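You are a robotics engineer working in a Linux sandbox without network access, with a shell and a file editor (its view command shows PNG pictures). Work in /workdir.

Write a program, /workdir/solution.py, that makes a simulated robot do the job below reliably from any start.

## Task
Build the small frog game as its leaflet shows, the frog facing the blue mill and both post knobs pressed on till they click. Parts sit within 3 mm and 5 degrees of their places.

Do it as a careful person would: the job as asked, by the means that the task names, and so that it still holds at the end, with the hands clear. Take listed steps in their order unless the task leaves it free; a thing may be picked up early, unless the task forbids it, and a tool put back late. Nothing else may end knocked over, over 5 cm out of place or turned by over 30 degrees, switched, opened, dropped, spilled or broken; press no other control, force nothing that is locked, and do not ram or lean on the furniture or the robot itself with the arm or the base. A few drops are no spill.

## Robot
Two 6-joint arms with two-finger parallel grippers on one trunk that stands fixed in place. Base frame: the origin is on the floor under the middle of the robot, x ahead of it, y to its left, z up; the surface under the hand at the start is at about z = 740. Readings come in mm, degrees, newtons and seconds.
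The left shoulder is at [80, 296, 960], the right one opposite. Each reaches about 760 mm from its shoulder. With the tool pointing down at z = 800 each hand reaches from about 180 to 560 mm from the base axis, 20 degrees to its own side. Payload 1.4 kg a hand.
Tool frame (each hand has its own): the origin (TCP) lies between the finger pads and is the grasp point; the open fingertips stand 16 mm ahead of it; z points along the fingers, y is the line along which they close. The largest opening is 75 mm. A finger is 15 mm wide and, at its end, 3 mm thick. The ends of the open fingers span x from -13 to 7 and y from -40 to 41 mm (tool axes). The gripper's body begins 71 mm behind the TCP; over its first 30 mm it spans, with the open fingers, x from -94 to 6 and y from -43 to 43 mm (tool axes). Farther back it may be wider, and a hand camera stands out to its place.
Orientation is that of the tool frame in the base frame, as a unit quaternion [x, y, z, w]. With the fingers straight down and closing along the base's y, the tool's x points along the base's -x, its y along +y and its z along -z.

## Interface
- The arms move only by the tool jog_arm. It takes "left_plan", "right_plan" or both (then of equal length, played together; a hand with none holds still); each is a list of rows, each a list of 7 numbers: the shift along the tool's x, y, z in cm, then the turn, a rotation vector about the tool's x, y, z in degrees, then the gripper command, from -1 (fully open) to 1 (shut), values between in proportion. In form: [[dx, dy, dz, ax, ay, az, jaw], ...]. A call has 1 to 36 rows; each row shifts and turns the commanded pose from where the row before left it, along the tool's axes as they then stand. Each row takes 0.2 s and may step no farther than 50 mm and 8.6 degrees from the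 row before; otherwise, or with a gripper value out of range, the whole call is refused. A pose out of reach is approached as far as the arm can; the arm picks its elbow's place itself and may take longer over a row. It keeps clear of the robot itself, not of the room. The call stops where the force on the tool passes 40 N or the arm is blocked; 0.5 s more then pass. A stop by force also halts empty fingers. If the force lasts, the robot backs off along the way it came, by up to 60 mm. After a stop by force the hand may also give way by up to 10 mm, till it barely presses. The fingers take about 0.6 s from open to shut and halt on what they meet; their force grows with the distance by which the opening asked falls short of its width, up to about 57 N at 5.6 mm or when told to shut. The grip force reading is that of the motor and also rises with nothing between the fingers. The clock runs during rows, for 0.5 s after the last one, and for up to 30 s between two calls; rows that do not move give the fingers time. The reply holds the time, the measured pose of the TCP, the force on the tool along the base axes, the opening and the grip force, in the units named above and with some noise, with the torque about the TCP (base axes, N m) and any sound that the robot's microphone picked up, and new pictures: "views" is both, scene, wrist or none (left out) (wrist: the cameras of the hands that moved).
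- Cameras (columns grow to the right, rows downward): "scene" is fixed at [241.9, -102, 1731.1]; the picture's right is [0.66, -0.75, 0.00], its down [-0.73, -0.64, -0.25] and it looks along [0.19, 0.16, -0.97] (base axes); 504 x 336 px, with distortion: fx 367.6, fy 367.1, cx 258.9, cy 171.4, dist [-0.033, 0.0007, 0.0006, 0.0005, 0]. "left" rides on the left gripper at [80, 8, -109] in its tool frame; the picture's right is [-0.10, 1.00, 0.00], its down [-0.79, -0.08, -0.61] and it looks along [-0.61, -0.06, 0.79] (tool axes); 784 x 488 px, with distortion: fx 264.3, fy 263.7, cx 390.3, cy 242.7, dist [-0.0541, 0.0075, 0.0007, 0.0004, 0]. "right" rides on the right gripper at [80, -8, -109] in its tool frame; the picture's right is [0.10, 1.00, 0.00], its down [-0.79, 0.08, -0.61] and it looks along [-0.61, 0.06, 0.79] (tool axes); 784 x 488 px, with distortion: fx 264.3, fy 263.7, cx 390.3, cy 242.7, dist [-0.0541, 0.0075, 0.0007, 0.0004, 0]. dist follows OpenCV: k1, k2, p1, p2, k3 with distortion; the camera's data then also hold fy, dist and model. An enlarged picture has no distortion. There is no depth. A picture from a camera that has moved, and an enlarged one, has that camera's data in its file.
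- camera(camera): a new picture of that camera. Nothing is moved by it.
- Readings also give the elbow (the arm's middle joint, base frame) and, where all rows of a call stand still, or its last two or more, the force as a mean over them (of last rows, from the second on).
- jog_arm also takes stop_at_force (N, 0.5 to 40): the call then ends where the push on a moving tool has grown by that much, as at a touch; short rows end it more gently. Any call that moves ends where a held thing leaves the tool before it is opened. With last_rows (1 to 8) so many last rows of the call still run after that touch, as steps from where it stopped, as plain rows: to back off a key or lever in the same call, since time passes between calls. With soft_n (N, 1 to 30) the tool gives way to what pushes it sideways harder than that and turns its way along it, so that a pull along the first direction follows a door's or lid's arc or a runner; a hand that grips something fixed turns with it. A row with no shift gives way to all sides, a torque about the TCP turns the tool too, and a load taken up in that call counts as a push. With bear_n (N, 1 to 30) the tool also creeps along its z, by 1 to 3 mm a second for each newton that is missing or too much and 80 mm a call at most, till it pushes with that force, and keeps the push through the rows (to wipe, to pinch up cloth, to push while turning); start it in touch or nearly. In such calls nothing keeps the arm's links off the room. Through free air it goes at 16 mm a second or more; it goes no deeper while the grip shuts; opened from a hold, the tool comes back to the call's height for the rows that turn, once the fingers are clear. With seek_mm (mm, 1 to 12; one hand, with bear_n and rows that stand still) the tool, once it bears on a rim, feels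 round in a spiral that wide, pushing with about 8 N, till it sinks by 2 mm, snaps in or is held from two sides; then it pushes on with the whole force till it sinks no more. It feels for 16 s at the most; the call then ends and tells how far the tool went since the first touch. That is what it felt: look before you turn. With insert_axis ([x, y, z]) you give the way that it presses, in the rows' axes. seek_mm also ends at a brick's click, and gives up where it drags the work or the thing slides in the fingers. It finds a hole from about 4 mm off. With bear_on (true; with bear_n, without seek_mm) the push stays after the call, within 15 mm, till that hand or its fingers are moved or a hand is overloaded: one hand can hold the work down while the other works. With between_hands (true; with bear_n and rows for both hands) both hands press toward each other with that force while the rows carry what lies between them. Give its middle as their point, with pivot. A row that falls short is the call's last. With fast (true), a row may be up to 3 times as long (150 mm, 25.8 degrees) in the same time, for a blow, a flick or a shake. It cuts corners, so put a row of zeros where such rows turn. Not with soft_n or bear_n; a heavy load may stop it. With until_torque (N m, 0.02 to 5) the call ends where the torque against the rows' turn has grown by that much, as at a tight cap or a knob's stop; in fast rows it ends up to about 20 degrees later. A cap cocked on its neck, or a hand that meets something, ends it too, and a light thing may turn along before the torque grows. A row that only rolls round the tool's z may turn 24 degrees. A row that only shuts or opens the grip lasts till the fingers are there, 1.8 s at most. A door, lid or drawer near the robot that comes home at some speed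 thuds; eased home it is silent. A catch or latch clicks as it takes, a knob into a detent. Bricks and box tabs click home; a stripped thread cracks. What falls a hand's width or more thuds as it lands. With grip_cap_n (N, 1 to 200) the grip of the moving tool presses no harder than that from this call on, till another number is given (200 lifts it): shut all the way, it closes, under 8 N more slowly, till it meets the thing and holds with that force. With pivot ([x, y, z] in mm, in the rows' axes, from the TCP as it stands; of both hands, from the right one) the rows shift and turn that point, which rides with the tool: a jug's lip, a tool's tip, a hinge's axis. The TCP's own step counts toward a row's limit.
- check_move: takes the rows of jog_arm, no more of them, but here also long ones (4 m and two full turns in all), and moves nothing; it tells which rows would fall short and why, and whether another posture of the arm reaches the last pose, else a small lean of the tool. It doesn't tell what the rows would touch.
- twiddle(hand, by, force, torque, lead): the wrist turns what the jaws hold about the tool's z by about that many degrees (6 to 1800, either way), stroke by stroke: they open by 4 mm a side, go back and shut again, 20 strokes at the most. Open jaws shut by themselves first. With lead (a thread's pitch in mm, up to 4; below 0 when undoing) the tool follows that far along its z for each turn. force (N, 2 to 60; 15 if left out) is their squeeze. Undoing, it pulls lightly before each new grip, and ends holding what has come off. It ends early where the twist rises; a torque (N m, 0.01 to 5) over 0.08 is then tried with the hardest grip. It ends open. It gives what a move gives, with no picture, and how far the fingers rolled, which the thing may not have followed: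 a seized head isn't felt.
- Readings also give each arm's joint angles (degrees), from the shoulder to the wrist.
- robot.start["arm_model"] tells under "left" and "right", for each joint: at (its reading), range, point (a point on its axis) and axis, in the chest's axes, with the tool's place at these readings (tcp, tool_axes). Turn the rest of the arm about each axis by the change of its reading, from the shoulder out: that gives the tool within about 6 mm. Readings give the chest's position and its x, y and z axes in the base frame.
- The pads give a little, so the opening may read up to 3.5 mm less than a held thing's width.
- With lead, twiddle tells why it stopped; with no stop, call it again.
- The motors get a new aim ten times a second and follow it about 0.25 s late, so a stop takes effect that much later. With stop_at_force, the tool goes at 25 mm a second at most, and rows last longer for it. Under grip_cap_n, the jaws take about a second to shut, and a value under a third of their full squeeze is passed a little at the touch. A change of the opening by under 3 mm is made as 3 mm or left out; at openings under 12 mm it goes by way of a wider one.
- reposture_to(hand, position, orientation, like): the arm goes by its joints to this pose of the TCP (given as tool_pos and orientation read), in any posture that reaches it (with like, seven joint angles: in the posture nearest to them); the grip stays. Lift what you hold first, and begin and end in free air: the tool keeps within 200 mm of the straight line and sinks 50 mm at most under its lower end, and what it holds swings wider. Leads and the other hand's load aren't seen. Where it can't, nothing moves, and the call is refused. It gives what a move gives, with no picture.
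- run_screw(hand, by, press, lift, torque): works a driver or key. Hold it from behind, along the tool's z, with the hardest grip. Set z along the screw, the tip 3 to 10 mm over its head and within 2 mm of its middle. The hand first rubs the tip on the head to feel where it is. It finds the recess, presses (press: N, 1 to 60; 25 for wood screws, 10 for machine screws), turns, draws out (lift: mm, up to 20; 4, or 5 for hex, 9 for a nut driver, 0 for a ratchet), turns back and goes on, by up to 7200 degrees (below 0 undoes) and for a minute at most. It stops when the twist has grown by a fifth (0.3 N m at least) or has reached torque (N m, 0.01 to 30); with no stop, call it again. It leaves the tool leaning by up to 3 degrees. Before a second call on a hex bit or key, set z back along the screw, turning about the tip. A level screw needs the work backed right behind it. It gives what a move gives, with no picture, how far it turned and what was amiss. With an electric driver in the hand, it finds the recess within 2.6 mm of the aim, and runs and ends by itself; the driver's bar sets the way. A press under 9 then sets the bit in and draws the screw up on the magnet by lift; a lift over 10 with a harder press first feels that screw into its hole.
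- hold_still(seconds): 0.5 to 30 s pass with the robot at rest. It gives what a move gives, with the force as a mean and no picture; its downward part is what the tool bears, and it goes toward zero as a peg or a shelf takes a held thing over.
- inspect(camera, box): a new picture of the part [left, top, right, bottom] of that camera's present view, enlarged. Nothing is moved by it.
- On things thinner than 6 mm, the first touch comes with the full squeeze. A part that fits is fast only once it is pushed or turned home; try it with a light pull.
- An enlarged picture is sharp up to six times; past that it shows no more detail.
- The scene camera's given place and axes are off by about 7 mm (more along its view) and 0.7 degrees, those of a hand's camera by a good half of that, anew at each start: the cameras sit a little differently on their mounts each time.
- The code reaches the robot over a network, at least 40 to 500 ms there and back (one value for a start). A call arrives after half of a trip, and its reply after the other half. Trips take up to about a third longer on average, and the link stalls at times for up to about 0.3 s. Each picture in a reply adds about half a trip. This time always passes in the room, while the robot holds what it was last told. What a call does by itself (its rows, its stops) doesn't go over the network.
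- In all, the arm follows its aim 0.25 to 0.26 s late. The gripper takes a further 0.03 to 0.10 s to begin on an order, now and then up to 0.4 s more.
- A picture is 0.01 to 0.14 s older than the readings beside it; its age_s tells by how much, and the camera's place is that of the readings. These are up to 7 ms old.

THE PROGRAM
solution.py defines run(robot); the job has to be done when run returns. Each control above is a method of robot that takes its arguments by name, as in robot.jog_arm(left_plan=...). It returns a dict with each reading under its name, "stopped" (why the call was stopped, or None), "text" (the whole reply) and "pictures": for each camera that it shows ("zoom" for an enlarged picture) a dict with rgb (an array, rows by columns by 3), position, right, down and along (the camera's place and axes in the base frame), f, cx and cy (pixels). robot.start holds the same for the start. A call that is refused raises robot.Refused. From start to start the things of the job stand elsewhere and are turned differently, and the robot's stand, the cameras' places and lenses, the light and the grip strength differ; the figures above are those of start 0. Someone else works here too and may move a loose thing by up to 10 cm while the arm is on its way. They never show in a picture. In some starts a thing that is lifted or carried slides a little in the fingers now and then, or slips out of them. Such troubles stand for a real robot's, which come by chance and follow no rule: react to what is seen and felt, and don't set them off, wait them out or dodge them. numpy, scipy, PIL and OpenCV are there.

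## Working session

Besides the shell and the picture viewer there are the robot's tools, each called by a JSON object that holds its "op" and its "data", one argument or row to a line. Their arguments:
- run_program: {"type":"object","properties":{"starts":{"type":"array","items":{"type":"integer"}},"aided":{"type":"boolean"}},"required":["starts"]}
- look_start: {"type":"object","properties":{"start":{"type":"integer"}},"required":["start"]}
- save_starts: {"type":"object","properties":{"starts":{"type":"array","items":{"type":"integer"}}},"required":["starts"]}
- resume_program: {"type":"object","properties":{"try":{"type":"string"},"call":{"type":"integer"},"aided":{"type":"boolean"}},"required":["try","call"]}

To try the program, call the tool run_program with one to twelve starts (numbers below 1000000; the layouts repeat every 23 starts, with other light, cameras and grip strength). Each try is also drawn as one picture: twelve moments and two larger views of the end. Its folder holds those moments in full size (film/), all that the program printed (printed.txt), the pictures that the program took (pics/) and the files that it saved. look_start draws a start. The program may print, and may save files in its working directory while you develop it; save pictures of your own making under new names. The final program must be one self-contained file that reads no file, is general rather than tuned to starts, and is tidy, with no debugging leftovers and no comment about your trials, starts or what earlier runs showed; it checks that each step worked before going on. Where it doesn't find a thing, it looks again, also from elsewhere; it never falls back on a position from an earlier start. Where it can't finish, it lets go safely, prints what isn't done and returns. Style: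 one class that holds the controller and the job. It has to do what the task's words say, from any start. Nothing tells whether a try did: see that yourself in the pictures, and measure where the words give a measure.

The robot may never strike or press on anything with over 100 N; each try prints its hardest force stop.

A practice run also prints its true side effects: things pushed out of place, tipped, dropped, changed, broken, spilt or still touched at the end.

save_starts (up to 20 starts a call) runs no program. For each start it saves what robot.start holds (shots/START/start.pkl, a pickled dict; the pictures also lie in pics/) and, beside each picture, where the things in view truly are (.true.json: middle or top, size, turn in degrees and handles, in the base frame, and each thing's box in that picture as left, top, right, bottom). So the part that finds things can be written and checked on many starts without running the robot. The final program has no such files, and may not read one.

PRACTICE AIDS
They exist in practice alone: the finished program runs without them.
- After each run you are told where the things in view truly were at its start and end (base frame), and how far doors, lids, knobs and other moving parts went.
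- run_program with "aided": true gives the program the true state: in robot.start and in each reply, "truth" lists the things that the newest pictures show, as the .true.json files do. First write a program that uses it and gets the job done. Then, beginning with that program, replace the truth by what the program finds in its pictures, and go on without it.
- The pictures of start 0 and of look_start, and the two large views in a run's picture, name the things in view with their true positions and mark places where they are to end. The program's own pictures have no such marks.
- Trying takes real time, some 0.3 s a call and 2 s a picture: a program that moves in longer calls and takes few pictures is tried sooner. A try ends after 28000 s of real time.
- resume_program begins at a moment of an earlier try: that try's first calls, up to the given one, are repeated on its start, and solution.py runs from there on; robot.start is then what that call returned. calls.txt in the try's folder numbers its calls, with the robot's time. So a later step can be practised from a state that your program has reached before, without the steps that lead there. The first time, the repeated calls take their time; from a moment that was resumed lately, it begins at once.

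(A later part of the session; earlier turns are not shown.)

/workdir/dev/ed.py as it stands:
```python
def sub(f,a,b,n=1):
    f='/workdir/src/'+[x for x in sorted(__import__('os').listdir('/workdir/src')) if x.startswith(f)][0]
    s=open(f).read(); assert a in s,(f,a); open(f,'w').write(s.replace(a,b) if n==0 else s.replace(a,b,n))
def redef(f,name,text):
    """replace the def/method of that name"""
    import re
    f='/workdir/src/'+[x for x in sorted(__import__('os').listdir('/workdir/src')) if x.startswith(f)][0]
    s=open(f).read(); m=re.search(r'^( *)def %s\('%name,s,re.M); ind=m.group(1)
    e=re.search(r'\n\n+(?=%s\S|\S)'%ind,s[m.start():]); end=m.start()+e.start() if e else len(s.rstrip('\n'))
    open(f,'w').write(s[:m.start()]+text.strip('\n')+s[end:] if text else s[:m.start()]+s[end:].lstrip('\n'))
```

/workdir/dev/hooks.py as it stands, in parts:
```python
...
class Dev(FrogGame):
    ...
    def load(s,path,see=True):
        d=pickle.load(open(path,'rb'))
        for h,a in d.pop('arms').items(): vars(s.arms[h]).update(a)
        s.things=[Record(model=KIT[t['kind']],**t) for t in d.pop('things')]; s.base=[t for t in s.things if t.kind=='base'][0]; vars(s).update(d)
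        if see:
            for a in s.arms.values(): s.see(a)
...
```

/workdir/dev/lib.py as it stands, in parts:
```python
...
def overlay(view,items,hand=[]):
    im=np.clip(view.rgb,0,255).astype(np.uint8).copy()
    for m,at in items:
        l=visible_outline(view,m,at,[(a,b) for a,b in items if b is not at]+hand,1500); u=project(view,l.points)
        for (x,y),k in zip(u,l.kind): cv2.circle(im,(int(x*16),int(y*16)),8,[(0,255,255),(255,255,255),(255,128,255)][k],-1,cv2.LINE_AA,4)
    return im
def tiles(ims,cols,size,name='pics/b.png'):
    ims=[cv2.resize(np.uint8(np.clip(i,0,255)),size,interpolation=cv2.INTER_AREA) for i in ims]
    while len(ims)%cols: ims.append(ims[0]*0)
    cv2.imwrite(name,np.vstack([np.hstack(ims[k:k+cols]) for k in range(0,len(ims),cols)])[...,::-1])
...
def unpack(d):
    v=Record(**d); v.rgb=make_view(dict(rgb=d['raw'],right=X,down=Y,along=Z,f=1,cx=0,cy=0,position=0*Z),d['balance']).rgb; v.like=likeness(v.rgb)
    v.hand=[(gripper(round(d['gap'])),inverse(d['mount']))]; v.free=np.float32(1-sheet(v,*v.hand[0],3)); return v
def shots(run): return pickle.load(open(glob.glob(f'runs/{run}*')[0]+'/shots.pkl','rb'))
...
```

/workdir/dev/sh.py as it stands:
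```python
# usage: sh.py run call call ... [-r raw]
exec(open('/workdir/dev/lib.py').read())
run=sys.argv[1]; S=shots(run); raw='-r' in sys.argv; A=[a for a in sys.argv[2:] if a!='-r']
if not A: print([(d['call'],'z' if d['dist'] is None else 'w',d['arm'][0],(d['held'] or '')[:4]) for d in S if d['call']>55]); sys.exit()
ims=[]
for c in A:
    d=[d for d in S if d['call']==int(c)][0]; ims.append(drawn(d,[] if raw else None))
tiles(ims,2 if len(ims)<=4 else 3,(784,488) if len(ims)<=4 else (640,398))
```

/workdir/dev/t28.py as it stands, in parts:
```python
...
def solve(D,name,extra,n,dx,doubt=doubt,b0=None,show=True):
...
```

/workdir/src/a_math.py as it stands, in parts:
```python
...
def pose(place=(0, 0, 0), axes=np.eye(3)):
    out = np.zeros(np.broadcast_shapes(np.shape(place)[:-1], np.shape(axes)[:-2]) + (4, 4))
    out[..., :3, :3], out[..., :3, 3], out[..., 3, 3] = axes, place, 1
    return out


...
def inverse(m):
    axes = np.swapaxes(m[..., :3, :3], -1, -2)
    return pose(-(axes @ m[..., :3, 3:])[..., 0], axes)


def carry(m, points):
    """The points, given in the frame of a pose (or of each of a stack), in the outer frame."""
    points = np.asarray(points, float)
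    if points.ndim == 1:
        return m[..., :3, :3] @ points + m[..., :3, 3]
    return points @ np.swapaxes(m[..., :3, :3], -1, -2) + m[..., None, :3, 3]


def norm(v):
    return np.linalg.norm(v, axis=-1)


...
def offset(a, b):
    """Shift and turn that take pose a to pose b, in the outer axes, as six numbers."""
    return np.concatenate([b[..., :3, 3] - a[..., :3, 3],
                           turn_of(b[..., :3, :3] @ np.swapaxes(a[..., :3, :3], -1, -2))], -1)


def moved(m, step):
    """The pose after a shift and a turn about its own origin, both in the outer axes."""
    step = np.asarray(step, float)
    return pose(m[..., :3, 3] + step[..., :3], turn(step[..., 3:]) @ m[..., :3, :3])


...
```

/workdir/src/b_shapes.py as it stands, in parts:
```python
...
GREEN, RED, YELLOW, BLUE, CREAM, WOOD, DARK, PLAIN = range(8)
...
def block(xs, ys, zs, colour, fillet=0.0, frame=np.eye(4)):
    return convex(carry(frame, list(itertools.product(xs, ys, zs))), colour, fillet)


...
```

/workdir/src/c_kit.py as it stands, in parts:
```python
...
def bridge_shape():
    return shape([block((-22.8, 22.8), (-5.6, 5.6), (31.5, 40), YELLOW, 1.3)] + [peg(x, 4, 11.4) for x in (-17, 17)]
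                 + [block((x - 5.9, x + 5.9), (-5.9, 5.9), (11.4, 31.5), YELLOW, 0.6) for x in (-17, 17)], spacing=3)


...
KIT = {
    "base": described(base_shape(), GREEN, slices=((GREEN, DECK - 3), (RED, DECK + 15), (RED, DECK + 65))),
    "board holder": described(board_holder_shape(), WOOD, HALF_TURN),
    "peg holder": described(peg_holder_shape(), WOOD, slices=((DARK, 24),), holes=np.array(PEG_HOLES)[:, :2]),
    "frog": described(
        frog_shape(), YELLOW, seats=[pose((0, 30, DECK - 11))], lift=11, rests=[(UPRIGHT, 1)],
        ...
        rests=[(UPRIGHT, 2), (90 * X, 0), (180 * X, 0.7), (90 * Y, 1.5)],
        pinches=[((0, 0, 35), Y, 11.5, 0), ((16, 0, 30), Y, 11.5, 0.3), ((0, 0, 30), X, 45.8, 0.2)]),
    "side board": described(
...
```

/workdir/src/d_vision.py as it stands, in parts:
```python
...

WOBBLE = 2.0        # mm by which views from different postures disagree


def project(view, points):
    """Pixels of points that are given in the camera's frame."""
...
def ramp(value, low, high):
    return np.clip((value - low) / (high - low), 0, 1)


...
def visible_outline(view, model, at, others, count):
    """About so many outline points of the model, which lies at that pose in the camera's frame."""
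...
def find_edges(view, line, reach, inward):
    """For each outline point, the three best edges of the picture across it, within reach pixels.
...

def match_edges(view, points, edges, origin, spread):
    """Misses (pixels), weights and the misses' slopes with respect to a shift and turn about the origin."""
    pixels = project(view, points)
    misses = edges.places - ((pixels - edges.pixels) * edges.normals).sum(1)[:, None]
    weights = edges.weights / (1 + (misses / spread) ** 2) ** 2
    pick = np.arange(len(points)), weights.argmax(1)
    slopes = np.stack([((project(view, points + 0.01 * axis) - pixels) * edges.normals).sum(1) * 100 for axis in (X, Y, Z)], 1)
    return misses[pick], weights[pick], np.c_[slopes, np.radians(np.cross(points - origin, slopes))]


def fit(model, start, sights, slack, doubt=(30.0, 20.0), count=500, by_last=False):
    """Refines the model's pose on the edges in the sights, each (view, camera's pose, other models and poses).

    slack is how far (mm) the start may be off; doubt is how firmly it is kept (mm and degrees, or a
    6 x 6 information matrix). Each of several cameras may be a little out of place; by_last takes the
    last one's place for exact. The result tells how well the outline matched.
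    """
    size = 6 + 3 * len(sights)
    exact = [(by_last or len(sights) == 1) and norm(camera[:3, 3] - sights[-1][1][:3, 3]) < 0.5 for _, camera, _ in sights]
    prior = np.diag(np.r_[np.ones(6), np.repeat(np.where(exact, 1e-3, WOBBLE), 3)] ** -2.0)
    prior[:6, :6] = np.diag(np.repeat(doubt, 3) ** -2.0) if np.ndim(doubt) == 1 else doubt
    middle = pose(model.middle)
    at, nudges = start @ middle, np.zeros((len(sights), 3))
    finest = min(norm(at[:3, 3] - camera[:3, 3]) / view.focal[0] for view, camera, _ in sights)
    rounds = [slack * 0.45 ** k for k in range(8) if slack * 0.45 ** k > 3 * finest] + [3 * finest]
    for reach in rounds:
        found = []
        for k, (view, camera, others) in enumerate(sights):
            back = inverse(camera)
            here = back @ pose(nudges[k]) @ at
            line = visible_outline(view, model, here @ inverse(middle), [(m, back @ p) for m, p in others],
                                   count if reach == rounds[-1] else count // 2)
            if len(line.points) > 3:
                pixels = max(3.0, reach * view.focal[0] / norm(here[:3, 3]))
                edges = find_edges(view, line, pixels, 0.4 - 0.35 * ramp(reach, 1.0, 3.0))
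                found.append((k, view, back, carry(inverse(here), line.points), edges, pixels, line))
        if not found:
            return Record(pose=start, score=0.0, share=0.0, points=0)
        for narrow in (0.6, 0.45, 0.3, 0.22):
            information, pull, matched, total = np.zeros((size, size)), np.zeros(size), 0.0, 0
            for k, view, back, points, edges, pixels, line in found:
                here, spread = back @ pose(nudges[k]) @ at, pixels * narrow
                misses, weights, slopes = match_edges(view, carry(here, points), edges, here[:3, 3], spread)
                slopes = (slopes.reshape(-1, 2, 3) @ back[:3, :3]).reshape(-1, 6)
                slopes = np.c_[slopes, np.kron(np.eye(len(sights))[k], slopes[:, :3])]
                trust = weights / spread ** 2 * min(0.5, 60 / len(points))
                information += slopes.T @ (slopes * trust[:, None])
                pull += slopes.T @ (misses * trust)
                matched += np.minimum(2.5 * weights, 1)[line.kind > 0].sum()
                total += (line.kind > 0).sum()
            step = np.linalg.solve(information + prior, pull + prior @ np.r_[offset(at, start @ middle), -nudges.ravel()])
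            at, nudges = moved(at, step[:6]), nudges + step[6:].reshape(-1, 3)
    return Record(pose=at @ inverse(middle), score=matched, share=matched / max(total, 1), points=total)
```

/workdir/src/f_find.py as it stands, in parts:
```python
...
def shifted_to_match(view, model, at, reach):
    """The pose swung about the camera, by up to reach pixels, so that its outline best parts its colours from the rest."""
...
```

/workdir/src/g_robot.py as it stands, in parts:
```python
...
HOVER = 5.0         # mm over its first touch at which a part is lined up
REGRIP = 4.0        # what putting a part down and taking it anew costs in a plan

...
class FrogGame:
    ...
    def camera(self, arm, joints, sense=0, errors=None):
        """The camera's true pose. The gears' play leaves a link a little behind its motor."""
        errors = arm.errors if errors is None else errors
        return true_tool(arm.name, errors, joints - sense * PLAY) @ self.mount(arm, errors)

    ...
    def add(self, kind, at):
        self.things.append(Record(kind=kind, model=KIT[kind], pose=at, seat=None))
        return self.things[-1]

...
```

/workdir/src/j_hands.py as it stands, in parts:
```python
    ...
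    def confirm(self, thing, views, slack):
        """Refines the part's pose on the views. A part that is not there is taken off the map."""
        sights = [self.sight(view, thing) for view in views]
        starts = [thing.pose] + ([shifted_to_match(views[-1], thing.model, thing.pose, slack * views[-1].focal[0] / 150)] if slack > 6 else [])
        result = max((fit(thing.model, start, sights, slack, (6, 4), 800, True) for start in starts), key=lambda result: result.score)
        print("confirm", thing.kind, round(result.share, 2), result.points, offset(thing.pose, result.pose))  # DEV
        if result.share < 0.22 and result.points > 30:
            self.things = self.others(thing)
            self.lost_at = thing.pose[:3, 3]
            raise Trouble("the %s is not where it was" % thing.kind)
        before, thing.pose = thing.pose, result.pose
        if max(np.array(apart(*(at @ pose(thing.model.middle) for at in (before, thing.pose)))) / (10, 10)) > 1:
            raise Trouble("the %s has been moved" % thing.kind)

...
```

{"op": "run_program", "data": {
  "starts": [1]
}}

```text
start 1: the program ran to its end; ended at 279 s after 133 calls; force stops 0; side effects: none; picture: runs/022_start1/film.png
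truly, at the start (base frame, mm): small frog game base middle [455.0, -80.0, 818.0], turned -90.0 degrees; brass frog middle [308.0, -13.0, 777.0], turned -76.0 degrees; blue mill middle [510.0, -351.0, 753.0], turned 38.0 degrees; yellow bridge middle [431.0, -336.0, 760.0], turned -166.0 degrees; sloping side board middle [457.0, 72.0, 785.0], turned 9.0 degrees; yellow bridge middle [647.0, -306.0, 760.0], turned 126.0 degrees; sloping side board middle [451.0, 109.0, 785.0], turned 9.0 degrees; lettered back board middle [445.0, 147.0, 794.0], turned 9.0 degrees; top rail middle [316.0, -44.0, 746.0], turned -83.0 degrees; yellow sun middle [371.0, -356.0, 766.0], turned -135.0 degrees; post knob middle [504.0, 253.0, 753.0], turned 42.0 degrees; post knob middle [595.0, 32.0, 753.0], turned 137.0 degrees; brass follower middle [340.0, 500.0, 745.0], turned -90.0 degrees; peg holder middle [415.0, -260.0, 752.0], turned -90.0 degrees; piston wing nut middle [430.0, 470.0, 751.0], turned -90.0 degrees; piston spacer middle [340.0, 600.0, 752.0], turned -90.0 degrees
truly, at the end (base frame, mm): small frog game base middle [455.0, -80.0, 818.0], turned -90.0 degrees; brass frog middle [480.0, -80.0, 797.0], turned -90.0 degrees; blue mill middle [405.0, -80.0, 807.0], turned 90.0 degrees; yellow bridge middle [431.0, -336.0, 760.0], turned -166.0 degrees; sloping side board middle [457.0, 72.0, 785.0], turned 9.0 degrees; yellow bridge middle [647.0, -306.0, 760.0], turned 126.0 degrees; sloping side board middle [451.0, 109.0, 785.0], turned 9.0 degrees; lettered back board middle [445.0, 147.0, 794.0], turned 9.0 degrees; top rail middle [316.0, -44.0, 746.0], turned -83.0 degrees; yellow sun middle [371.0, -356.0, 766.0], turned -135.0 degrees; post knob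 middle [595.0, 32.0, 753.0], turned 137.0 degrees; peg holder middle [415.0, -260.0, 752.0], turned -90.0 degrees; brass follower middle [340.0, 500.0, 745.0], turned -90.0 degrees; piston spacer middle [340.0, 600.0, 752.0], turned -90.0 degrees; board holder middle [451.0, 109.0, 754.0], turned 9.0 degrees; scrap tray middle [550.0, 470.0, 753.0], turned -90.0 degrees
survey 17 14 24 [] 102.0
spot sun 1.06 [ 361. -354.  768.]
spot bridge 0.86 [ 637. -306.  760.]
spot knob 0.84 [501. 255. 749.]
spot knob 0.82 [590.  32. 749.]
spot mill 0.82 [ 501. -351.  750.]
spot bridge 0.74 [ 421. -335.  760.]
spot frog 0.57 [301. -11. 779.]
stock base(447 -79 818 y-90 t0) side board(451 73 784 y9 t0) side board(445 111 784 y9 t0) back board(439 148 794 y-171 t0) board holder(445 111 754 y9 t0) rail(308 -42 746 y97 t0) peg holder(406 -259 752 y-90 t0) sun(361 -354 766 y44 t0) bridge(637 -306 760 y126 t0) knob(501 255 753 y-0 t0) knob(590 32 753 y-163 t0) mill(501 -351 753 y38 t0) bridge(421 -335 760 y-167 t0) frog(301 -11 779 y-76 t0) missing []
== call 64 t=132 cpu=63 PICK frog right w32 d4 sq1 c0.0 tilt 0 from (306 -9 753 y-76 t0) to 0
confirm frog 0.48 583 [-0.1  1.9 -1.   0.2 -0.4  0.1]
confirm frog 0.46 1193 [-0.1 -0.2 -0.3  0.  -0.   0. ]
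gripped frog 31.8 37.4 1.0
  slid? 0.31 0.31 [-0.3  4.7  2.5 -5.5  0.8 -2.6]
  in hand 0.31 584 [ 0.1  1.2  0.7 -1.5  0.1 -0.1]
  slid? 0.29 0.29 [-0.7  2.9  0.3 -3.9  0.  -2.2]
  in hand 0.29 579 [-0.1 -1.3 -1.   2.3 -0.3  1.5]
  slid? 0.28 0.41 [ 2.3  3.7  3.2 -0.9  5.3 -0.7]
  in hand 0.28 600 [ 0.5  1.4  1.2 -1.3  4.4 -1.3]
hover frog [-3.5  1.4 13.9  1.1  4.6  1.5] 3.98
  slid? 0.41 0.39 [-2.3 -0.6  1.5  0.5 -0.5  0.5]
  in hand 0.41 601 [-1.5 -0.6  0.6  0.4 -0.6  0.6]
hover frog [ 1.9 -0.8 15.8 -0.4 -0.8 -1. ] 2.34
entered 5.3 [ 1.3 -1.1  5.3 -0.1 -0.3 -0.1] [0.7 0.9 0.1]
lowered 0.2 [ 0.7  1.   0.3  0.1 -0.5 -0.2] [-0.1 -0.3  0.8]
seated frog 0.42 680 [ 1.   0.7 -1.5 -0.  -0.6 -0. ]
== call 100 t=207 cpu=84 PICK mill right w25 d4 sq1 c0.8 tilt 0 from (501 -351 740 y38 t0) to 0
confirm mill 0.77 419 [ 1.3 -0.1 -2.5  0.3 -0.1  0.1]
confirm mill 0.77 845 [ 0.8 -1.5  0.3 -0.  -0.1 -0.1]
gripped mill 25.4 24.1 1.9
  in hand 0.6 440 [-1.   1.1 -2.3 -0.1  0.3 -0.2]
  in hand 0.56 440 [ 1.  -1.3  0.3  0.3 -0.1  0. ]
  in hand 0.57 440 [ 0.3  0.1 -0.5 -0.1  0.2  0.1]
hover mill [-0.3 -2.  18.7 -0.8  0.2 -0.2] 2.09
entered -1.2 [-0.5 -1.7 -1.2 -0.3 -0.2 -0. ] [-2.  -1.2  1. ]
lowered -2.0 [-0.4  0.6 -2.  -0.1  0.1 -0. ] [-4.7 -4.2  0.2]
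seated mill 0.82 430 [ 0.2  1.1 -1.8 -0.   0.2 -0.1]
== call 129 t=257 cpu=103 PICK bridge right w12 d4 sq1 c0.0 tilt 0 from (421 -335 740 y13 t0) to 0
confirm bridge 0.47 450 [-2.3 -1.6  9.7  0.  -2.7  0.2]
EXC Trouble('the bridge has been moved') [('pick', 1906), ('pick', 1693), ('confirm', 1683)]
end call 133 t=278 cpu=104
```

```bash
cd /workdir; python3 dev/sh.py 022; python3 dev/sh.py 022 133 76 88 98
```

```text
[(56, 'z', 'l', ''), (57, 'z', 'l', ''), (58, 'z', 'l', ''), (60, 'z', 'l', ''), (61, 'z', 'l', ''), (63, 'z', 'r', ''), (64, 'z', 'r', ''), (68, 'w', 'r', ''), (69, 'z', 'r', ''), (71, 'z', 'r', ''), (77, 'z', 'r', 'frog'), (79, 'w', 'r', 'frog'), (80, 'z', 'r', 'frog'), (82, 'w', 'r', 'frog'), (83, 'z', 'r', 'frog'), (88, 'w', 'r', 'frog'), (89, 'z', 'r', 'frog'), (99, 'w', 'r', ''), (100, 'z', 'r', ''), (103, 'w', 'r', ''), (104, 'z', 'r', ''), (106, 'z', 'r', ''), (114, 'z', 'r', 'mill'), (116, 'w', 'r', 'mill'), (117, 'z', 'r', 'mill'), (119, 'w', 'r', 'mill'), (120, 'z', 'r', 'mill'), (128, 'w', 'r', ''), (129, 'z', 'r', ''), (132, 'w', 'r', ''), (133, 'z', 'r', '')]Traceback (most recent call last):
  File "/workdir/dev/sh.py", line 7, in <module>
    d=[d for d in S if d['call']==int(c)][0]; ims.append(drawn(d,[] if raw else None))
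      ~~~~~~~~~~~~~~~~~~~~~~~~~~~~~~~~~~~^^^
IndexError: list index out of range
```

```bash
cd /workdir; python3 dev/sh.py 022 133 71 77 89
```

```text
(no output)
```

View /workdir/pics/b.png

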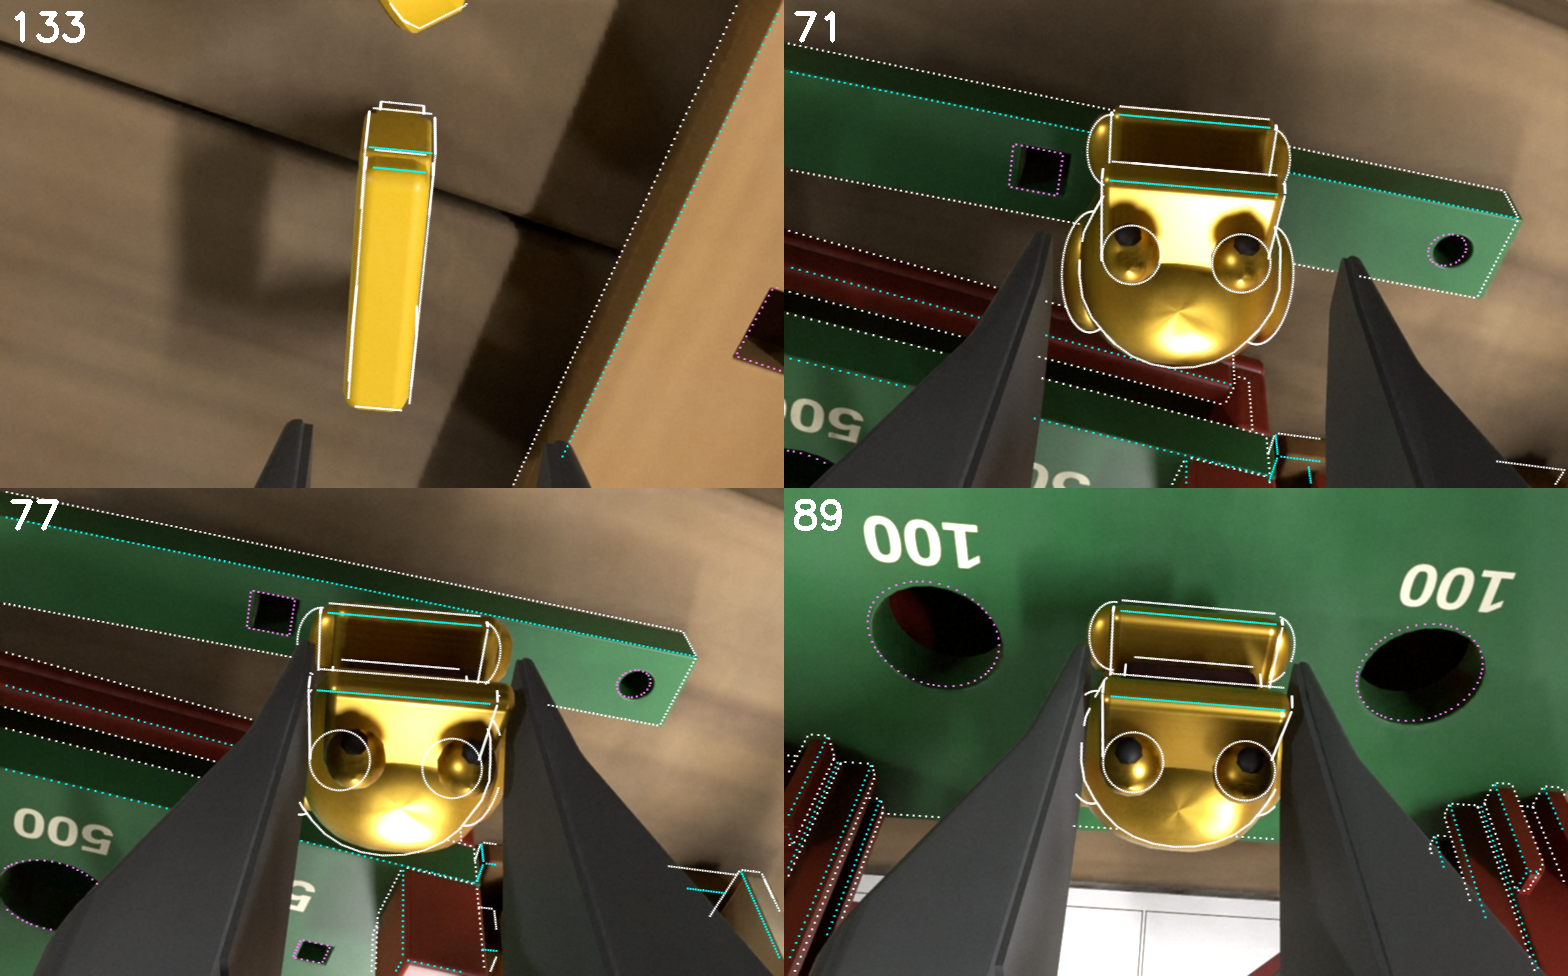

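```bash
cd /workdir; cat >> dev/lib.py <<'P'
def shot(run,call):
    d=[d for d in shots(run) if d['call']==call][0]; v=unpack(d); v.things=d['things']; return v
def thing_in(v,kind,k=None):
    c=[i for i,(kk,p) in enumerate(v.things) if kk==kind]
    i=c[k] if k is not None else min(c,key=lambda i:norm(project(v,carry(inverse(v.camera)@v.things[i][1],KIT[kind].middle))-v.size/2))
    return v.things[i][1],(v,v.camera,[(m,v.camera@a) for m,a in v.hand]+[(KIT[kk],p) for j,(kk,p) in enumerate(v.things) if j!=i])
def crop(v,kind,at,size=480,draw=True,r=1.0):
    m=KIT[kind]; a=inverse(v.camera)@at; im=overlay(v,[(m,a)] if draw else [],v.hand); u=project(v,carry(a,m.corners)); c=(u.min(0)+u.max(0))/2; h=(u.max(0)-u.min(0)).max()/2*r+12
    s=size/2/h; return cv2.warpAffine(im,np.array([[s,0,size/2-s*c[0]],[0,s,size/2-s*c[1]]]),(size,size),flags=cv2.INTER_CUBIC)
P
cat > dev/t38.py <<'P'
exec(open('/workdir/dev/lib.py').read())
v=shot('022',133); at,s=thing_in(v,'bridge'); m=KIT['bridge']; ims=[crop(v,'bridge',at,draw=False)]
for st,sl in ((at,9),(shifted_to_match(v,m,at,9*v.focal[0]/150),9),(at,3)):
    r=fit(m,st,[s],sl,(6,4),800,True); print(round(r.share,2),round(r.score),offset(at,st),offset(at,r.pose)); ims.append(crop(v,'bridge',r.pose))
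tiles(ims,4,(480,480))
P
python3 dev/t38.py; sed -n '/^def outline/,/^def [a-z]*(/p' src/b_shapes.py
```

```text
0.47 212 [0. 0. 0. 0. 0. 0.] [-2.33 -1.6   9.7   0.03 -2.68  0.18]
0.45 199 [ 1.2  -0.69  0.41 -0.13 -0.27 -0.08] [-0.59 -1.53  5.37 -0.38 -3.81 -0.08]
0.49 212 [0. 0. 0. 0. 0. 0.] [-0.54 -1.65  5.31 -0.59 -3.86 -0.13]
def outline(model, eye, spacing):
    """Points on the edges that the model shows to the eye: outer contours, creases and hole rims."""
    facing = (model.sides * unit(eye - model.ends.mean(1))[:, None]).sum(2)
    bend = (model.sides[:, 0] * model.sides[:, 1]).sum(1)
    contour = (facing.max(1) > 0) & (facing.min(1) <= 0) & ~model.hole
    crease = (facing.min(1) > 0.08) & (bend < 0.6) & ~model.hole | model.hole & (facing[:, 0] > 0.15)
    edges = np.flatnonzero(contour | crease)
    spans = model.ends[edges, 1] - model.ends[edges, 0]
    lengths = norm(spans)
    counts = np.diff(np.round(np.r_[0, np.cumsum(lengths)] / spacing)).astype(int)
    k = np.repeat(np.arange(len(edges)), counts)
    shares = (np.arange(len(k)) - np.repeat(np.cumsum(counts) - counts, counts) + 0.5) / counts[k]
    e = edges[k]
    trim = np.minimum(model.fillet[e] / lengths[k], 0.3)
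    points = model.ends[e, 0] + spans[k] * (trim + shares * (1 - 2 * trim))[:, None]
    ridge = model.sides[e].sum(1)
    across = unit(np.cross(spans[k], points - eye))
    across *= np.sign((across * np.where(model.hole[e, None], model.sides[e, 1], ridge)).sum(1) + 1e-9)[:, None]
    points += model.fillet[e, None] * (np.where(contour[e, None], across, unit(ridge)) - ridge / (1 + bend[e, None]))
    found = [(points, across, model.colour[e], np.where(model.hole[e], 2, contour[e]))]
    for piece in model.pieces:
        if piece.oval:
            middle, radii = piece.oval
            toward = (eye - middle) / radii
            far = norm(toward)
            first = unit(np.cross(toward, (0.31, 0.57, 0.76)))
            count = max(6, int(2 * np.pi * radii.mean() / spacing))
            ball = toward / far ** 2 + ring(np.sqrt(max(1 - far ** -2, 0)), count) @ [first, np.cross(toward / far, first)]
            found.append((middle + ball * radii, unit(ball / radii), np.full(count, piece.colour), np.ones(count, int)))
    points, across, colours, kinds = (np.concatenate(column) for column in zip(*found))
    seen = ~hidden(model, eye, points)
    return Record(points=points[seen], across=across[seen], colour=colours[seen], kind=kinds[seen])
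```

View /workdir/pics/b.png

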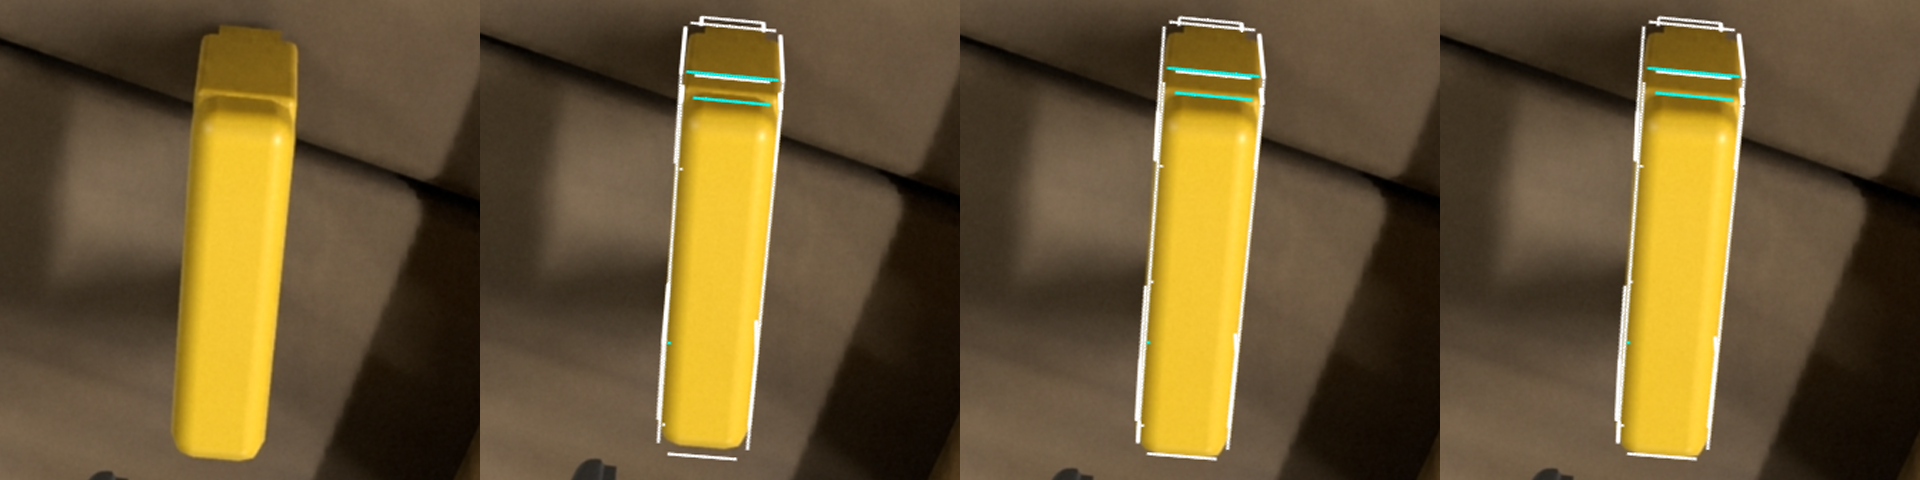

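```bash
cd /workdir; cat > dev/t38.py <<'P'
exec(open('/workdir/dev/lib.py').read())
v=shot('022',133); at,s=thing_in(v,'bridge'); m=KIT['bridge']
r=fit(m,at,[s],3,(6,4),800,True); ims=[]
for a in (at,r.pose):
    line=visible_outline(v,m,inverse(v.camera)@a,v.hand,400); e=find_edges(v,line,6,0.4); S=5; x0,y0=310,80
    im=cv2.resize(np.uint8(np.clip(v.rgb[y0:y0+180,x0:x0+160],0,255)),None,fx=S,fy=S,interpolation=cv2.INTER_NEAREST)
    for p,n,pl,w in zip(e.pixels,e.normals,e.places,e.weights):
        q=lambda p:tuple(np.int32((p-(x0,y0)+0.5)*S))
        cv2.circle(im,q(p),2,(255,255,255),-1)
        for k in range(3):
            if w[k]>0.05: cv2.circle(im,q(p+n*pl[k]),int(1+3*w[k]),(255,0,0) if k==0 else (0,255,255),1)
    ims.append(im)
tiles(ims,2,(800,900)); print(v.focal,v.centre); print(v.raw[250,340:366],v.raw[250,412:436])
P
python3 dev/t38.py | tr -d '\n' | cut -c1-1200
```

```text
[1302.8 1302.8] [426.6 556. ][[ 96  77  54] [ 96  76  54] [ 94  75  53] [ 95  76  53] [ 96  77  54] [ 97  78  56] [ 95  77  55] [ 95  76  52] [ 95  76  53] [ 96  79  54] [ 98  79  54] [ 98  77  47] [107  84  41] [114  88  32] [115  88  23] [118  89  19] [122  92  17] [125  94  16] [134 102  20] [142 109  22] [150 115  24] [155 118  23] [162 124  25] [168 130  26] [174 136  29] [180 141  30]] [[214 168  52] [215 169  50] [212 166  45] [212 165  42] [213 165  41] [211 164  38] [211 163  36] [210 163  37] [203 156  35] [196 153  42] [190 152  60] [133 102  40] [ 90  66  28] [ 88  69  42] [ 89  69  47] [ 88  67  46] [ 87  68  45] [ 88  70  47] [ 90  70  49] [ 87  68  47] [ 88  69  46] [ 87  69  47] [ 89  69  48] [ 90  70  48]]
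```

View /workdir/pics/b.png

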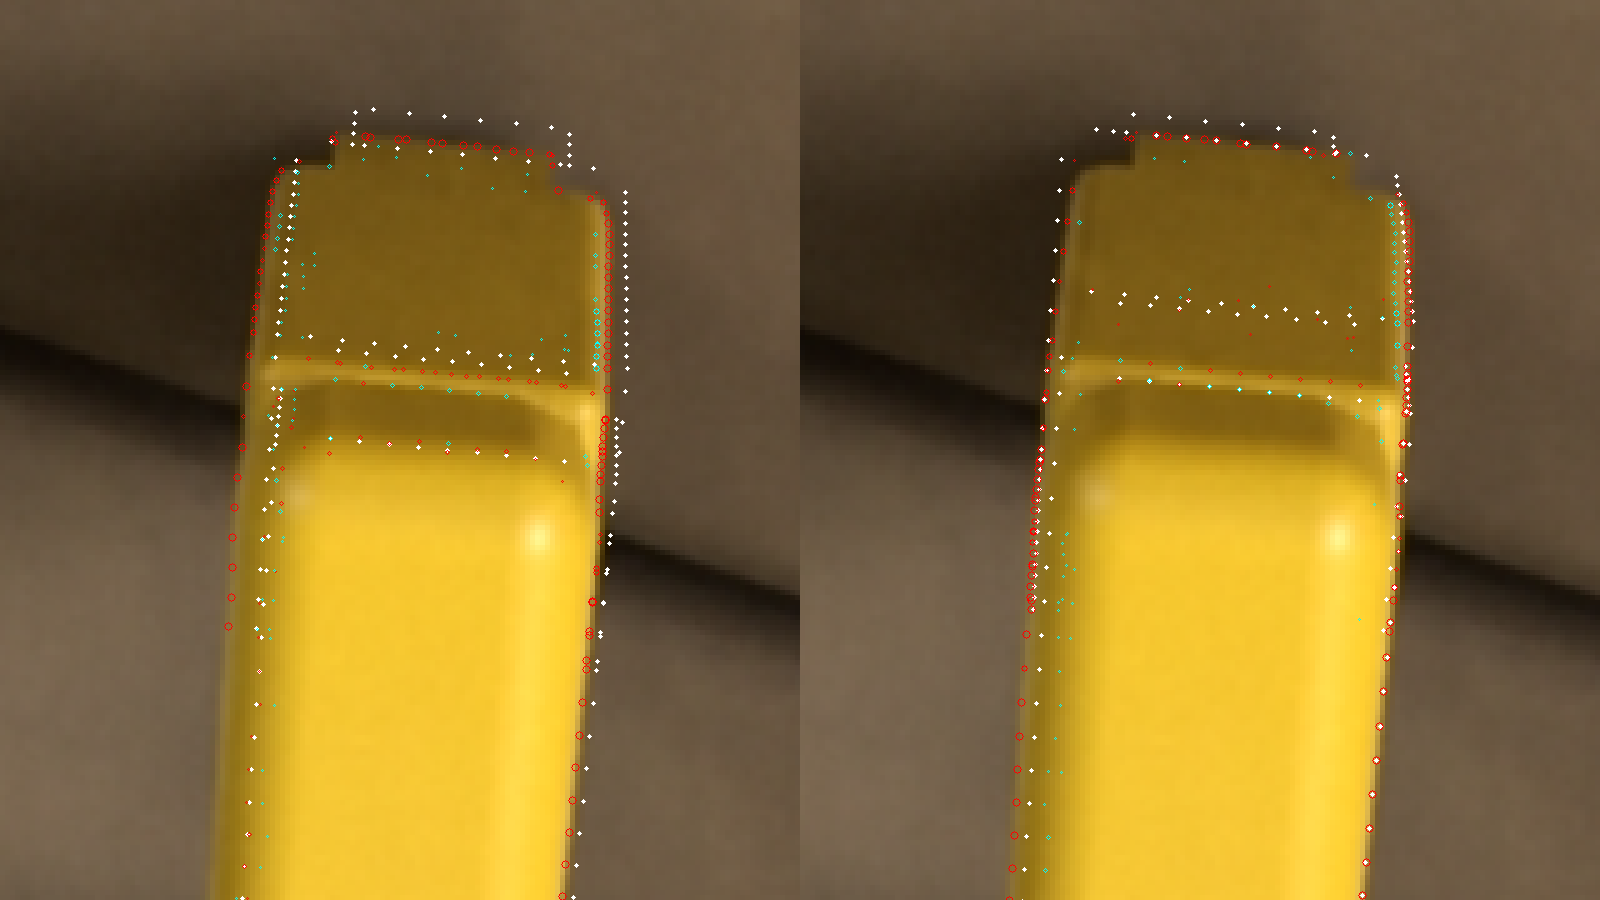

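```bash
cd /workdir; python3 - <<'P'
import json,glob
seen=set()
for f in glob.glob('shots/1/pics/*.true.json')[:1]:
    d=json.load(open(f)); d=d if isinstance(d,list) else d.get('things',d)
    for t in d:
        if t['name'] not in seen: seen.add(t['name']); print({k:v for k,v in t.items() if k in('name','size','size_mm')})
P
sed -n 1,200p src/b_shapes.py | sed -n '1,125p'
```

```text
{'name': 'small frog game base', 'size': [220.0, 190.0, 157.0]}
{'name': 'brass frog', 'size': [51.0, 56.0, 48.0]}
{'name': 'blue mill', 'size': [54.0, 25.0, 25.0]}
{'name': 'yellow bridge', 'size': [46.0, 12.0, 40.0]}
{'name': 'sloping side board', 'size': [144.0, 8.0, 70.0]}
{'name': 'lettered back board', 'size': [174.0, 8.0, 89.0]}
{'name': 'top rail', 'size': [224.0, 24.0, 13.0]}
{'name': 'yellow sun', 'size': [40.0, 12.0, 53.0]}
{'name': 'post knob', 'size': [23.0, 23.0, 26.0]}
{'name': 'brass follower', 'size': [42.0, 40.0, 10.0]}
{'name': 'peg holder', 'size': [60.0, 230.0, 24.0]}
{'name': 'piston wing nut', 'size': [48.0, 24.0, 23.0]}
{'name': 'piston spacer', 'size': [46.0, 43.0, 24.0]}

# ---------------------------------------------------------------- shapes

GREEN, RED, YELLOW, BLUE, CREAM, WOOD, DARK, PLAIN = range(8)


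def convex(points, colour, fillet=0.0):
    """The convex hull of the points as a piece: its face planes and the edges between them."""
    points = np.array(points, float)
    hull = ConvexHull(points)
    _, first, face = np.unique(hull.equations.round(4) + 0.0, axis=0, return_index=True, return_inverse=True)
    face, planes = face.ravel(), hull.equations[first]
    edges = np.array([(*sorted(np.delete(hull.simplices[i], k)), face[i], face[j])
                      for i, beside in enumerate(hull.neighbors) for k, j in enumerate(beside) if face[i] < face[j]])
    return Record(points=points, planes=planes, colour=colour, fillet=fillet, oval=None, ends=points[edges[:, :2]],
                  sides=planes[edges[:, 2:], :3], triangles=points[hull.simplices])


def block(xs, ys, zs, colour, fillet=0.0, frame=np.eye(4)):
    return convex(carry(frame, list(itertools.product(xs, ys, zs))), colour, fillet)


def prism(outline, axis, ends, colour, fillet=0.0):
    """A convex outline drawn out along one axis."""
    return convex([np.insert(np.array(p, float), axis, end) for p in outline for end in ends], colour, fillet)


def ring(radius, count):
    angles = np.arange(count) * 2 * np.pi / count
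    return radius * np.c_[np.cos(angles), np.sin(angles)]


def lathe(profile, axis, middle, colour, count=20):
    """A turned piece; the profile lists (radius, height along the axis)."""
    return convex([np.insert(p + middle, axis, height) for radius, height in profile for p in ring(radius, count)], colour)


def oval(middle, radii, colour):
    """An ellipsoid: a coarse hull stands for its body, while its outline is worked out exactly."""
    ball = [(*p, np.sin(a)) for a in np.radians([-60, -30, 0, 30, 60]) for p in ring(np.cos(a), 10)] + [Z, -Z]
    piece = convex(np.array(ball) * radii + middle, colour)
    piece.oval, piece.ends, piece.sides = (np.array(middle, float), np.array(radii, float)), piece.ends[:0], piece.sides[:0]
    return piece


def loft(sections, colour):
    """Pieces between rectangular sections (z, xs, ys), without the edges at which they join."""
    pieces = [convex([(x, y, z) for z, xs, ys in pair for x in xs for y in ys], colour) for pair in zip(sections, sections[1:])]
    for piece in pieces:
        free = (np.abs(piece.sides[:, :, 2]).max(1) < 0.999) | (piece.ends[:, :, 2] == sections[0][0]).all(1)
        piece.ends, piece.sides = piece.ends[free], piece.sides[free]
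    return pieces


def rim(outline, height, colour):
    """The rim of a hole in a top face; the outline runs anticlockwise."""
    a = np.c_[outline, np.full(len(outline), height)]
    b = np.roll(a, -1, 0)
    return Record(ends=np.stack([a, b], 1), sides=np.stack([a * 0 + Z, unit(np.cross(Z, b - a))], 1), colour=colour, fillet=0.0)


def square(x, y, side):
    return np.array([(-1, -1), (1, -1), (1, 1), (-1, 1)]) * side / 2 + (x, y)


def shape(pieces, rims=(), spacing=None):
    """Pieces joined to one model, with their planes and edges stacked for fast use."""
    drawn = [*pieces, *rims]
    counts = [len(p.ends) for p in drawn]
    corners = np.vstack([p.points for p in pieces])
    low, high = corners.min(0), corners.max(0)
    return Record(pieces=pieces, corners=corners[ConvexHull(corners).vertices], low=low, high=high, middle=(low + high) / 2,
                  radius=norm(corners - (low + high) / 2).max(),
                  ends=np.vstack([p.ends for p in drawn]), sides=np.vstack([p.sides for p in drawn]),
                  colour=np.repeat([p.colour for p in drawn], counts), fillet=np.repeat([p.fillet for p in drawn], counts),
                  hole=np.repeat(np.arange(len(drawn)) >= len(pieces), counts),
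                  balls=np.array([(*p.points.mean(0), norm(p.points - p.points.mean(0)).max()) for p in pieces]),
                  field=None, skin=skin_of(pieces, spacing) if spacing else None)


def depth_in(pieces, points):
    """How far the points lie outside the nearest piece, by its planes; below 0 inside."""
    return np.min([(points @ p.planes[:, :3].T + p.planes[:, 3]).max(-1) for p in pieces], 0)


def skin_of(pieces, spacing):
    """Points spread over the pieces' outer surface, about so far apart, with their corners."""
    points = [p.points for p in pieces]
    for a, b, c in np.vstack([p.triangles for p in pieces]):
        count = int(max(norm(b - a), norm(c - a), norm(c - b)) / spacing * 1.5) + 1
        i, j = np.triu_indices(count + 1)
        points.append(a + np.outer(i / count, b - a) + np.outer((j - i) / count, c - a))
    points = np.vstack(points)
    points = points[depth_in(pieces, points) > -0.01]
    return points[np.unique(np.round(points / spacing + 0.13), axis=0, return_index=True)[1]]


def distance_to(model, points):
    """Distance of points, given in the model's frame, from its surface; below 0 inside."""
    if model.field is None:
        cell, low = max(1.0, model.radius / 75), model.low - 12
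        grid = np.moveaxis(np.indices(np.ceil((model.high + 12 - low) / cell).astype(int) + 1, np.float32), 0, -1) * cell + low
        values = np.full(grid.shape[:3], 12.0, np.float32)
        for piece in model.pieces:
            near = tuple(map(slice, ((piece.points.min(0) - model.low) / cell).astype(int),
                             ((piece.points.max(0) + 12 - low) / cell).astype(int) + 2))
            values[near] = np.minimum(values[near], depth_in([piece], grid[near]))
        far = (ndimage.distance_transform_edt(values > cell / 2) - 0.6) * cell
        model.field = Record(low=low, cell=cell, values=np.where(values > cell, np.maximum(values, far), values))
    field = model.field
    cells = (points - field.low) / field.cell
    inside = np.clip(cells, 0, np.array(field.values.shape) - 1)
    values = ndimage.map_coordinates(field.values, inside.reshape(-1, 3).T, order=1, mode="nearest").reshape(points.shape[:-1])
    return np.where(values > 0, np.maximum(np.hypot(values, norm(cells - inside) * field.cell),
                                           norm(points - np.clip(points, model.low, model.high))), values)


def hidden(model, eye, points):
    """Which of the points the model hides from the eye (all in the model's frame)."""
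    rays = points - eye
    ways = unit(rays)
    to_balls = model.balls[:, :3] - eye
    passing = (to_balls ** 2).sum(1) - (ways @ to_balls.T) ** 2 < model.balls[:, 3] ** 2
    out = np.zeros(len(points), bool)
    for piece, near in zip(model.pieces, passing.T):
```

```bash
cd /workdir; python3 - <<'P'
exec(open('/workdir/dev/ed.py').read())
sub('c','''block((-22.8, 22.8), (-5.6, 5.6), (31.5, 40), YELLOW, 1.3)''','''block((-23, 23), (-6, 6), (31.5, 40), YELLOW, 2)''')
sub('c','''block((x - 5.9, x + 5.9), (-5.9, 5.9), (11.4, 31.5), YELLOW, 0.6)''','''block((x - 6, x + 6), (-6, 6), (11.4, 31.5), YELLOW, 0.6)''')
sub('c','''[((0, 0, 35), Y, 11.5, 0), ((16, 0, 30), Y, 11.5, 0.3), ((0, 0, 30), X, 45.8, 0.2)]''','''[((0, 0, 35), Y, 12, 0), ((16, 0, 30), Y, 12, 0.3), ((0, 0, 30), X, 46, 0.2)]''')
sub('d','''WOBBLE = 2.0        # mm by which views from different postures disagree
''','''WOBBLE = 2.0        # mm by which views from different postures disagree
ROUGH = 0.2         # mm by which a model's edges may be off
''')
redef('d','fit','''
def fit(model, start, sights, slack, doubt=(30.0, 20.0), count=500, by_last=False):
    """Refines the model's pose on the edges in the sights, each (view, camera's pose, other models and poses).

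    slack is how far (mm) the start may be off; doubt is how firmly it is kept (mm and degrees, or a
    6 x 6 information matrix). The model may be a little too stout or slim, and each of several cameras a little
    out of place; by_last takes the last one's place for exact. The result tells how well the outline matched.
    """
    size = 7 + 3 * len(sights)
    exact = [(by_last or len(sights) == 1) and norm(camera[:3, 3] - sights[-1][1][:3, 3]) < 0.5 for _, camera, _ in sights]
    prior = np.diag(np.r_[np.ones(6), ROUGH, np.repeat(np.where(exact, 1e-3, WOBBLE), 3)] ** -2.0)
    prior[:6, :6] = np.diag(np.repeat(doubt, 3) ** -2.0) if np.ndim(doubt) == 1 else doubt
    middle = pose(model.middle)
    at, swell, nudges = start @ middle, 0.0, np.zeros((len(sights), 3))
    finest = min(norm(at[:3, 3] - camera[:3, 3]) / view.focal[0] for view, camera, _ in sights)
    rounds = [slack * 0.45 ** k for k in range(8) if slack * 0.45 ** k > 3 * finest] + [3 * finest]
    for reach in rounds:
        found = []
        for k, (view, camera, others) in enumerate(sights):
            back = inverse(camera)
            here = back @ pose(nudges[k]) @ at
            line = visible_outline(view, model, here @ inverse(middle), [(m, back @ p) for m, p in others],
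                                   count if reach == rounds[-1] else count // 2)
            if len(line.points) > 3:
                scale = view.focal[0] / norm(here[:3, 3])
                edges = find_edges(view, line, max(3.0, reach * scale), 0.4 - 0.35 * ramp(reach, 1.0, 3.0))
                found.append((k, view, back, carry(inverse(here), line.points), edges, scale, line.kind > 0))
        if not found:
            return Record(pose=start, score=0.0, share=0.0, points=0)
        for narrow in (0.6, 0.45, 0.3, 0.22):
            information, pull, matched, total = np.zeros((size, size)), np.zeros(size), 0.0, 0
            for k, view, back, points, edges, scale, contour in found:
                here, spread = back @ pose(nudges[k]) @ at, max(3.0, reach * scale) * narrow
                misses, weights, slopes = match_edges(view, carry(here, points), edges, here[:3, 3], swell * scale * contour, spread)
                slopes = (slopes.reshape(-1, 2, 3) @ back[:3, :3]).reshape(-1, 6)
                slopes = np.c_[slopes, scale * contour, np.kron(np.eye(len(sights))[k], slopes[:, :3])]
                trust = weights / (spread ** 2 + (ROUGH * scale) ** 2) * min(0.5, 40 / len(points))
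                information += slopes.T @ (slopes * trust[:, None])
                pull += slopes.T @ (misses * trust)
                matched += np.minimum(2.5 * weights, 1)[contour].sum()
                total += contour.sum()
            step = np.linalg.solve(information + prior, pull + prior @ np.r_[offset(at, start @ middle), -swell, -nudges.ravel()])
            at, swell, nudges = moved(at, step[:6]), swell + step[6], nudges + step[7:].reshape(-1, 3)
    return Record(pose=at @ inverse(middle), score=matched, share=matched / max(total, 1), points=total)
''')
sub('d','def match_edges(view, points, edges, origin, spread):','def match_edges(view, points, edges, origin, swell, spread):')
sub('d','misses = edges.places - ((pixels - edges.pixels) * edges.normals).sum(1)[:, None]','misses = edges.places - (((pixels - edges.pixels) * edges.normals).sum(1) + swell)[:, None]')
sub('j','sights, slack, (6, 4), 800, True)','sights, slack, STANDING, 800, True)')
sub('g','''REGRIP = 4.0 ''','''STANDING = np.diag(np.array([6, 6, 2.5, 2, 2, 4]) ** -2.0)   # how well the pose of a part on the map is known
REGRIP = 4.0 ''')
P
cat > dev/t38.py <<'P'
exec(open('/workdir/dev/lib.py').read())
ims=[]
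for c,k in ((133,'bridge'),(69,'frog'),(71,'frog'),(104,'mill')):
  v=shot('022',c); at,s=thing_in(v,k); m=KIT[k]
  for st,sl in ((at,9),(shifted_to_match(v,m,at,9*v.focal[0]/150),9),(at,3)):
    r=fit(m,st,[s],sl,STANDING,800,True); print(round(r.share,2),round(r.score),offset(at,r.pose))
for c in (69,71,77,80,83,89,100):
  v=shot('022',c); at,s=thing_in(v,'frog'); r=fit(KIT['frog'],at,[s],4,STANDING,800,True); ims.append(crop(v,'frog',r.pose,r=0.85))
tiles(ims,4,(480,480))
P
python3 dev/t38.py
```

```text
0.72 331 [ 1.41 -0.27 -0.53  0.43 -0.85  0.08]
0.73 332 [ 1.37 -0.29 -0.37  0.42 -0.89  0.07]
0.72 331 [ 1.41 -0.27 -0.52  0.43 -0.85  0.08]
0.48 278 [-0.27  1.8  -0.71  0.18 -0.3   0.08]
0.47 274 [-0.29  1.82 -0.66  0.25 -0.27  0.08]
0.47 276 [-0.71  1.64 -0.51 -0.01  0.44  0.19]
0.46 282 [-0.11 -0.13 -0.2   0.11 -0.03  0.15]
0.46 282 [-0.11 -0.13 -0.2   0.11 -0.03  0.15]
0.46 282 [-0.11 -0.13 -0.19  0.11 -0.03  0.16]
0.74 309 [ 0.74 -0.52 -0.88  0.28  0.03  0.1 ]
0.74 309 [ 0.74 -0.53 -0.87  0.26  0.02  0.1 ]
0.74 309 [ 0.74 -0.52 -0.88  0.28  0.03  0.11]
```

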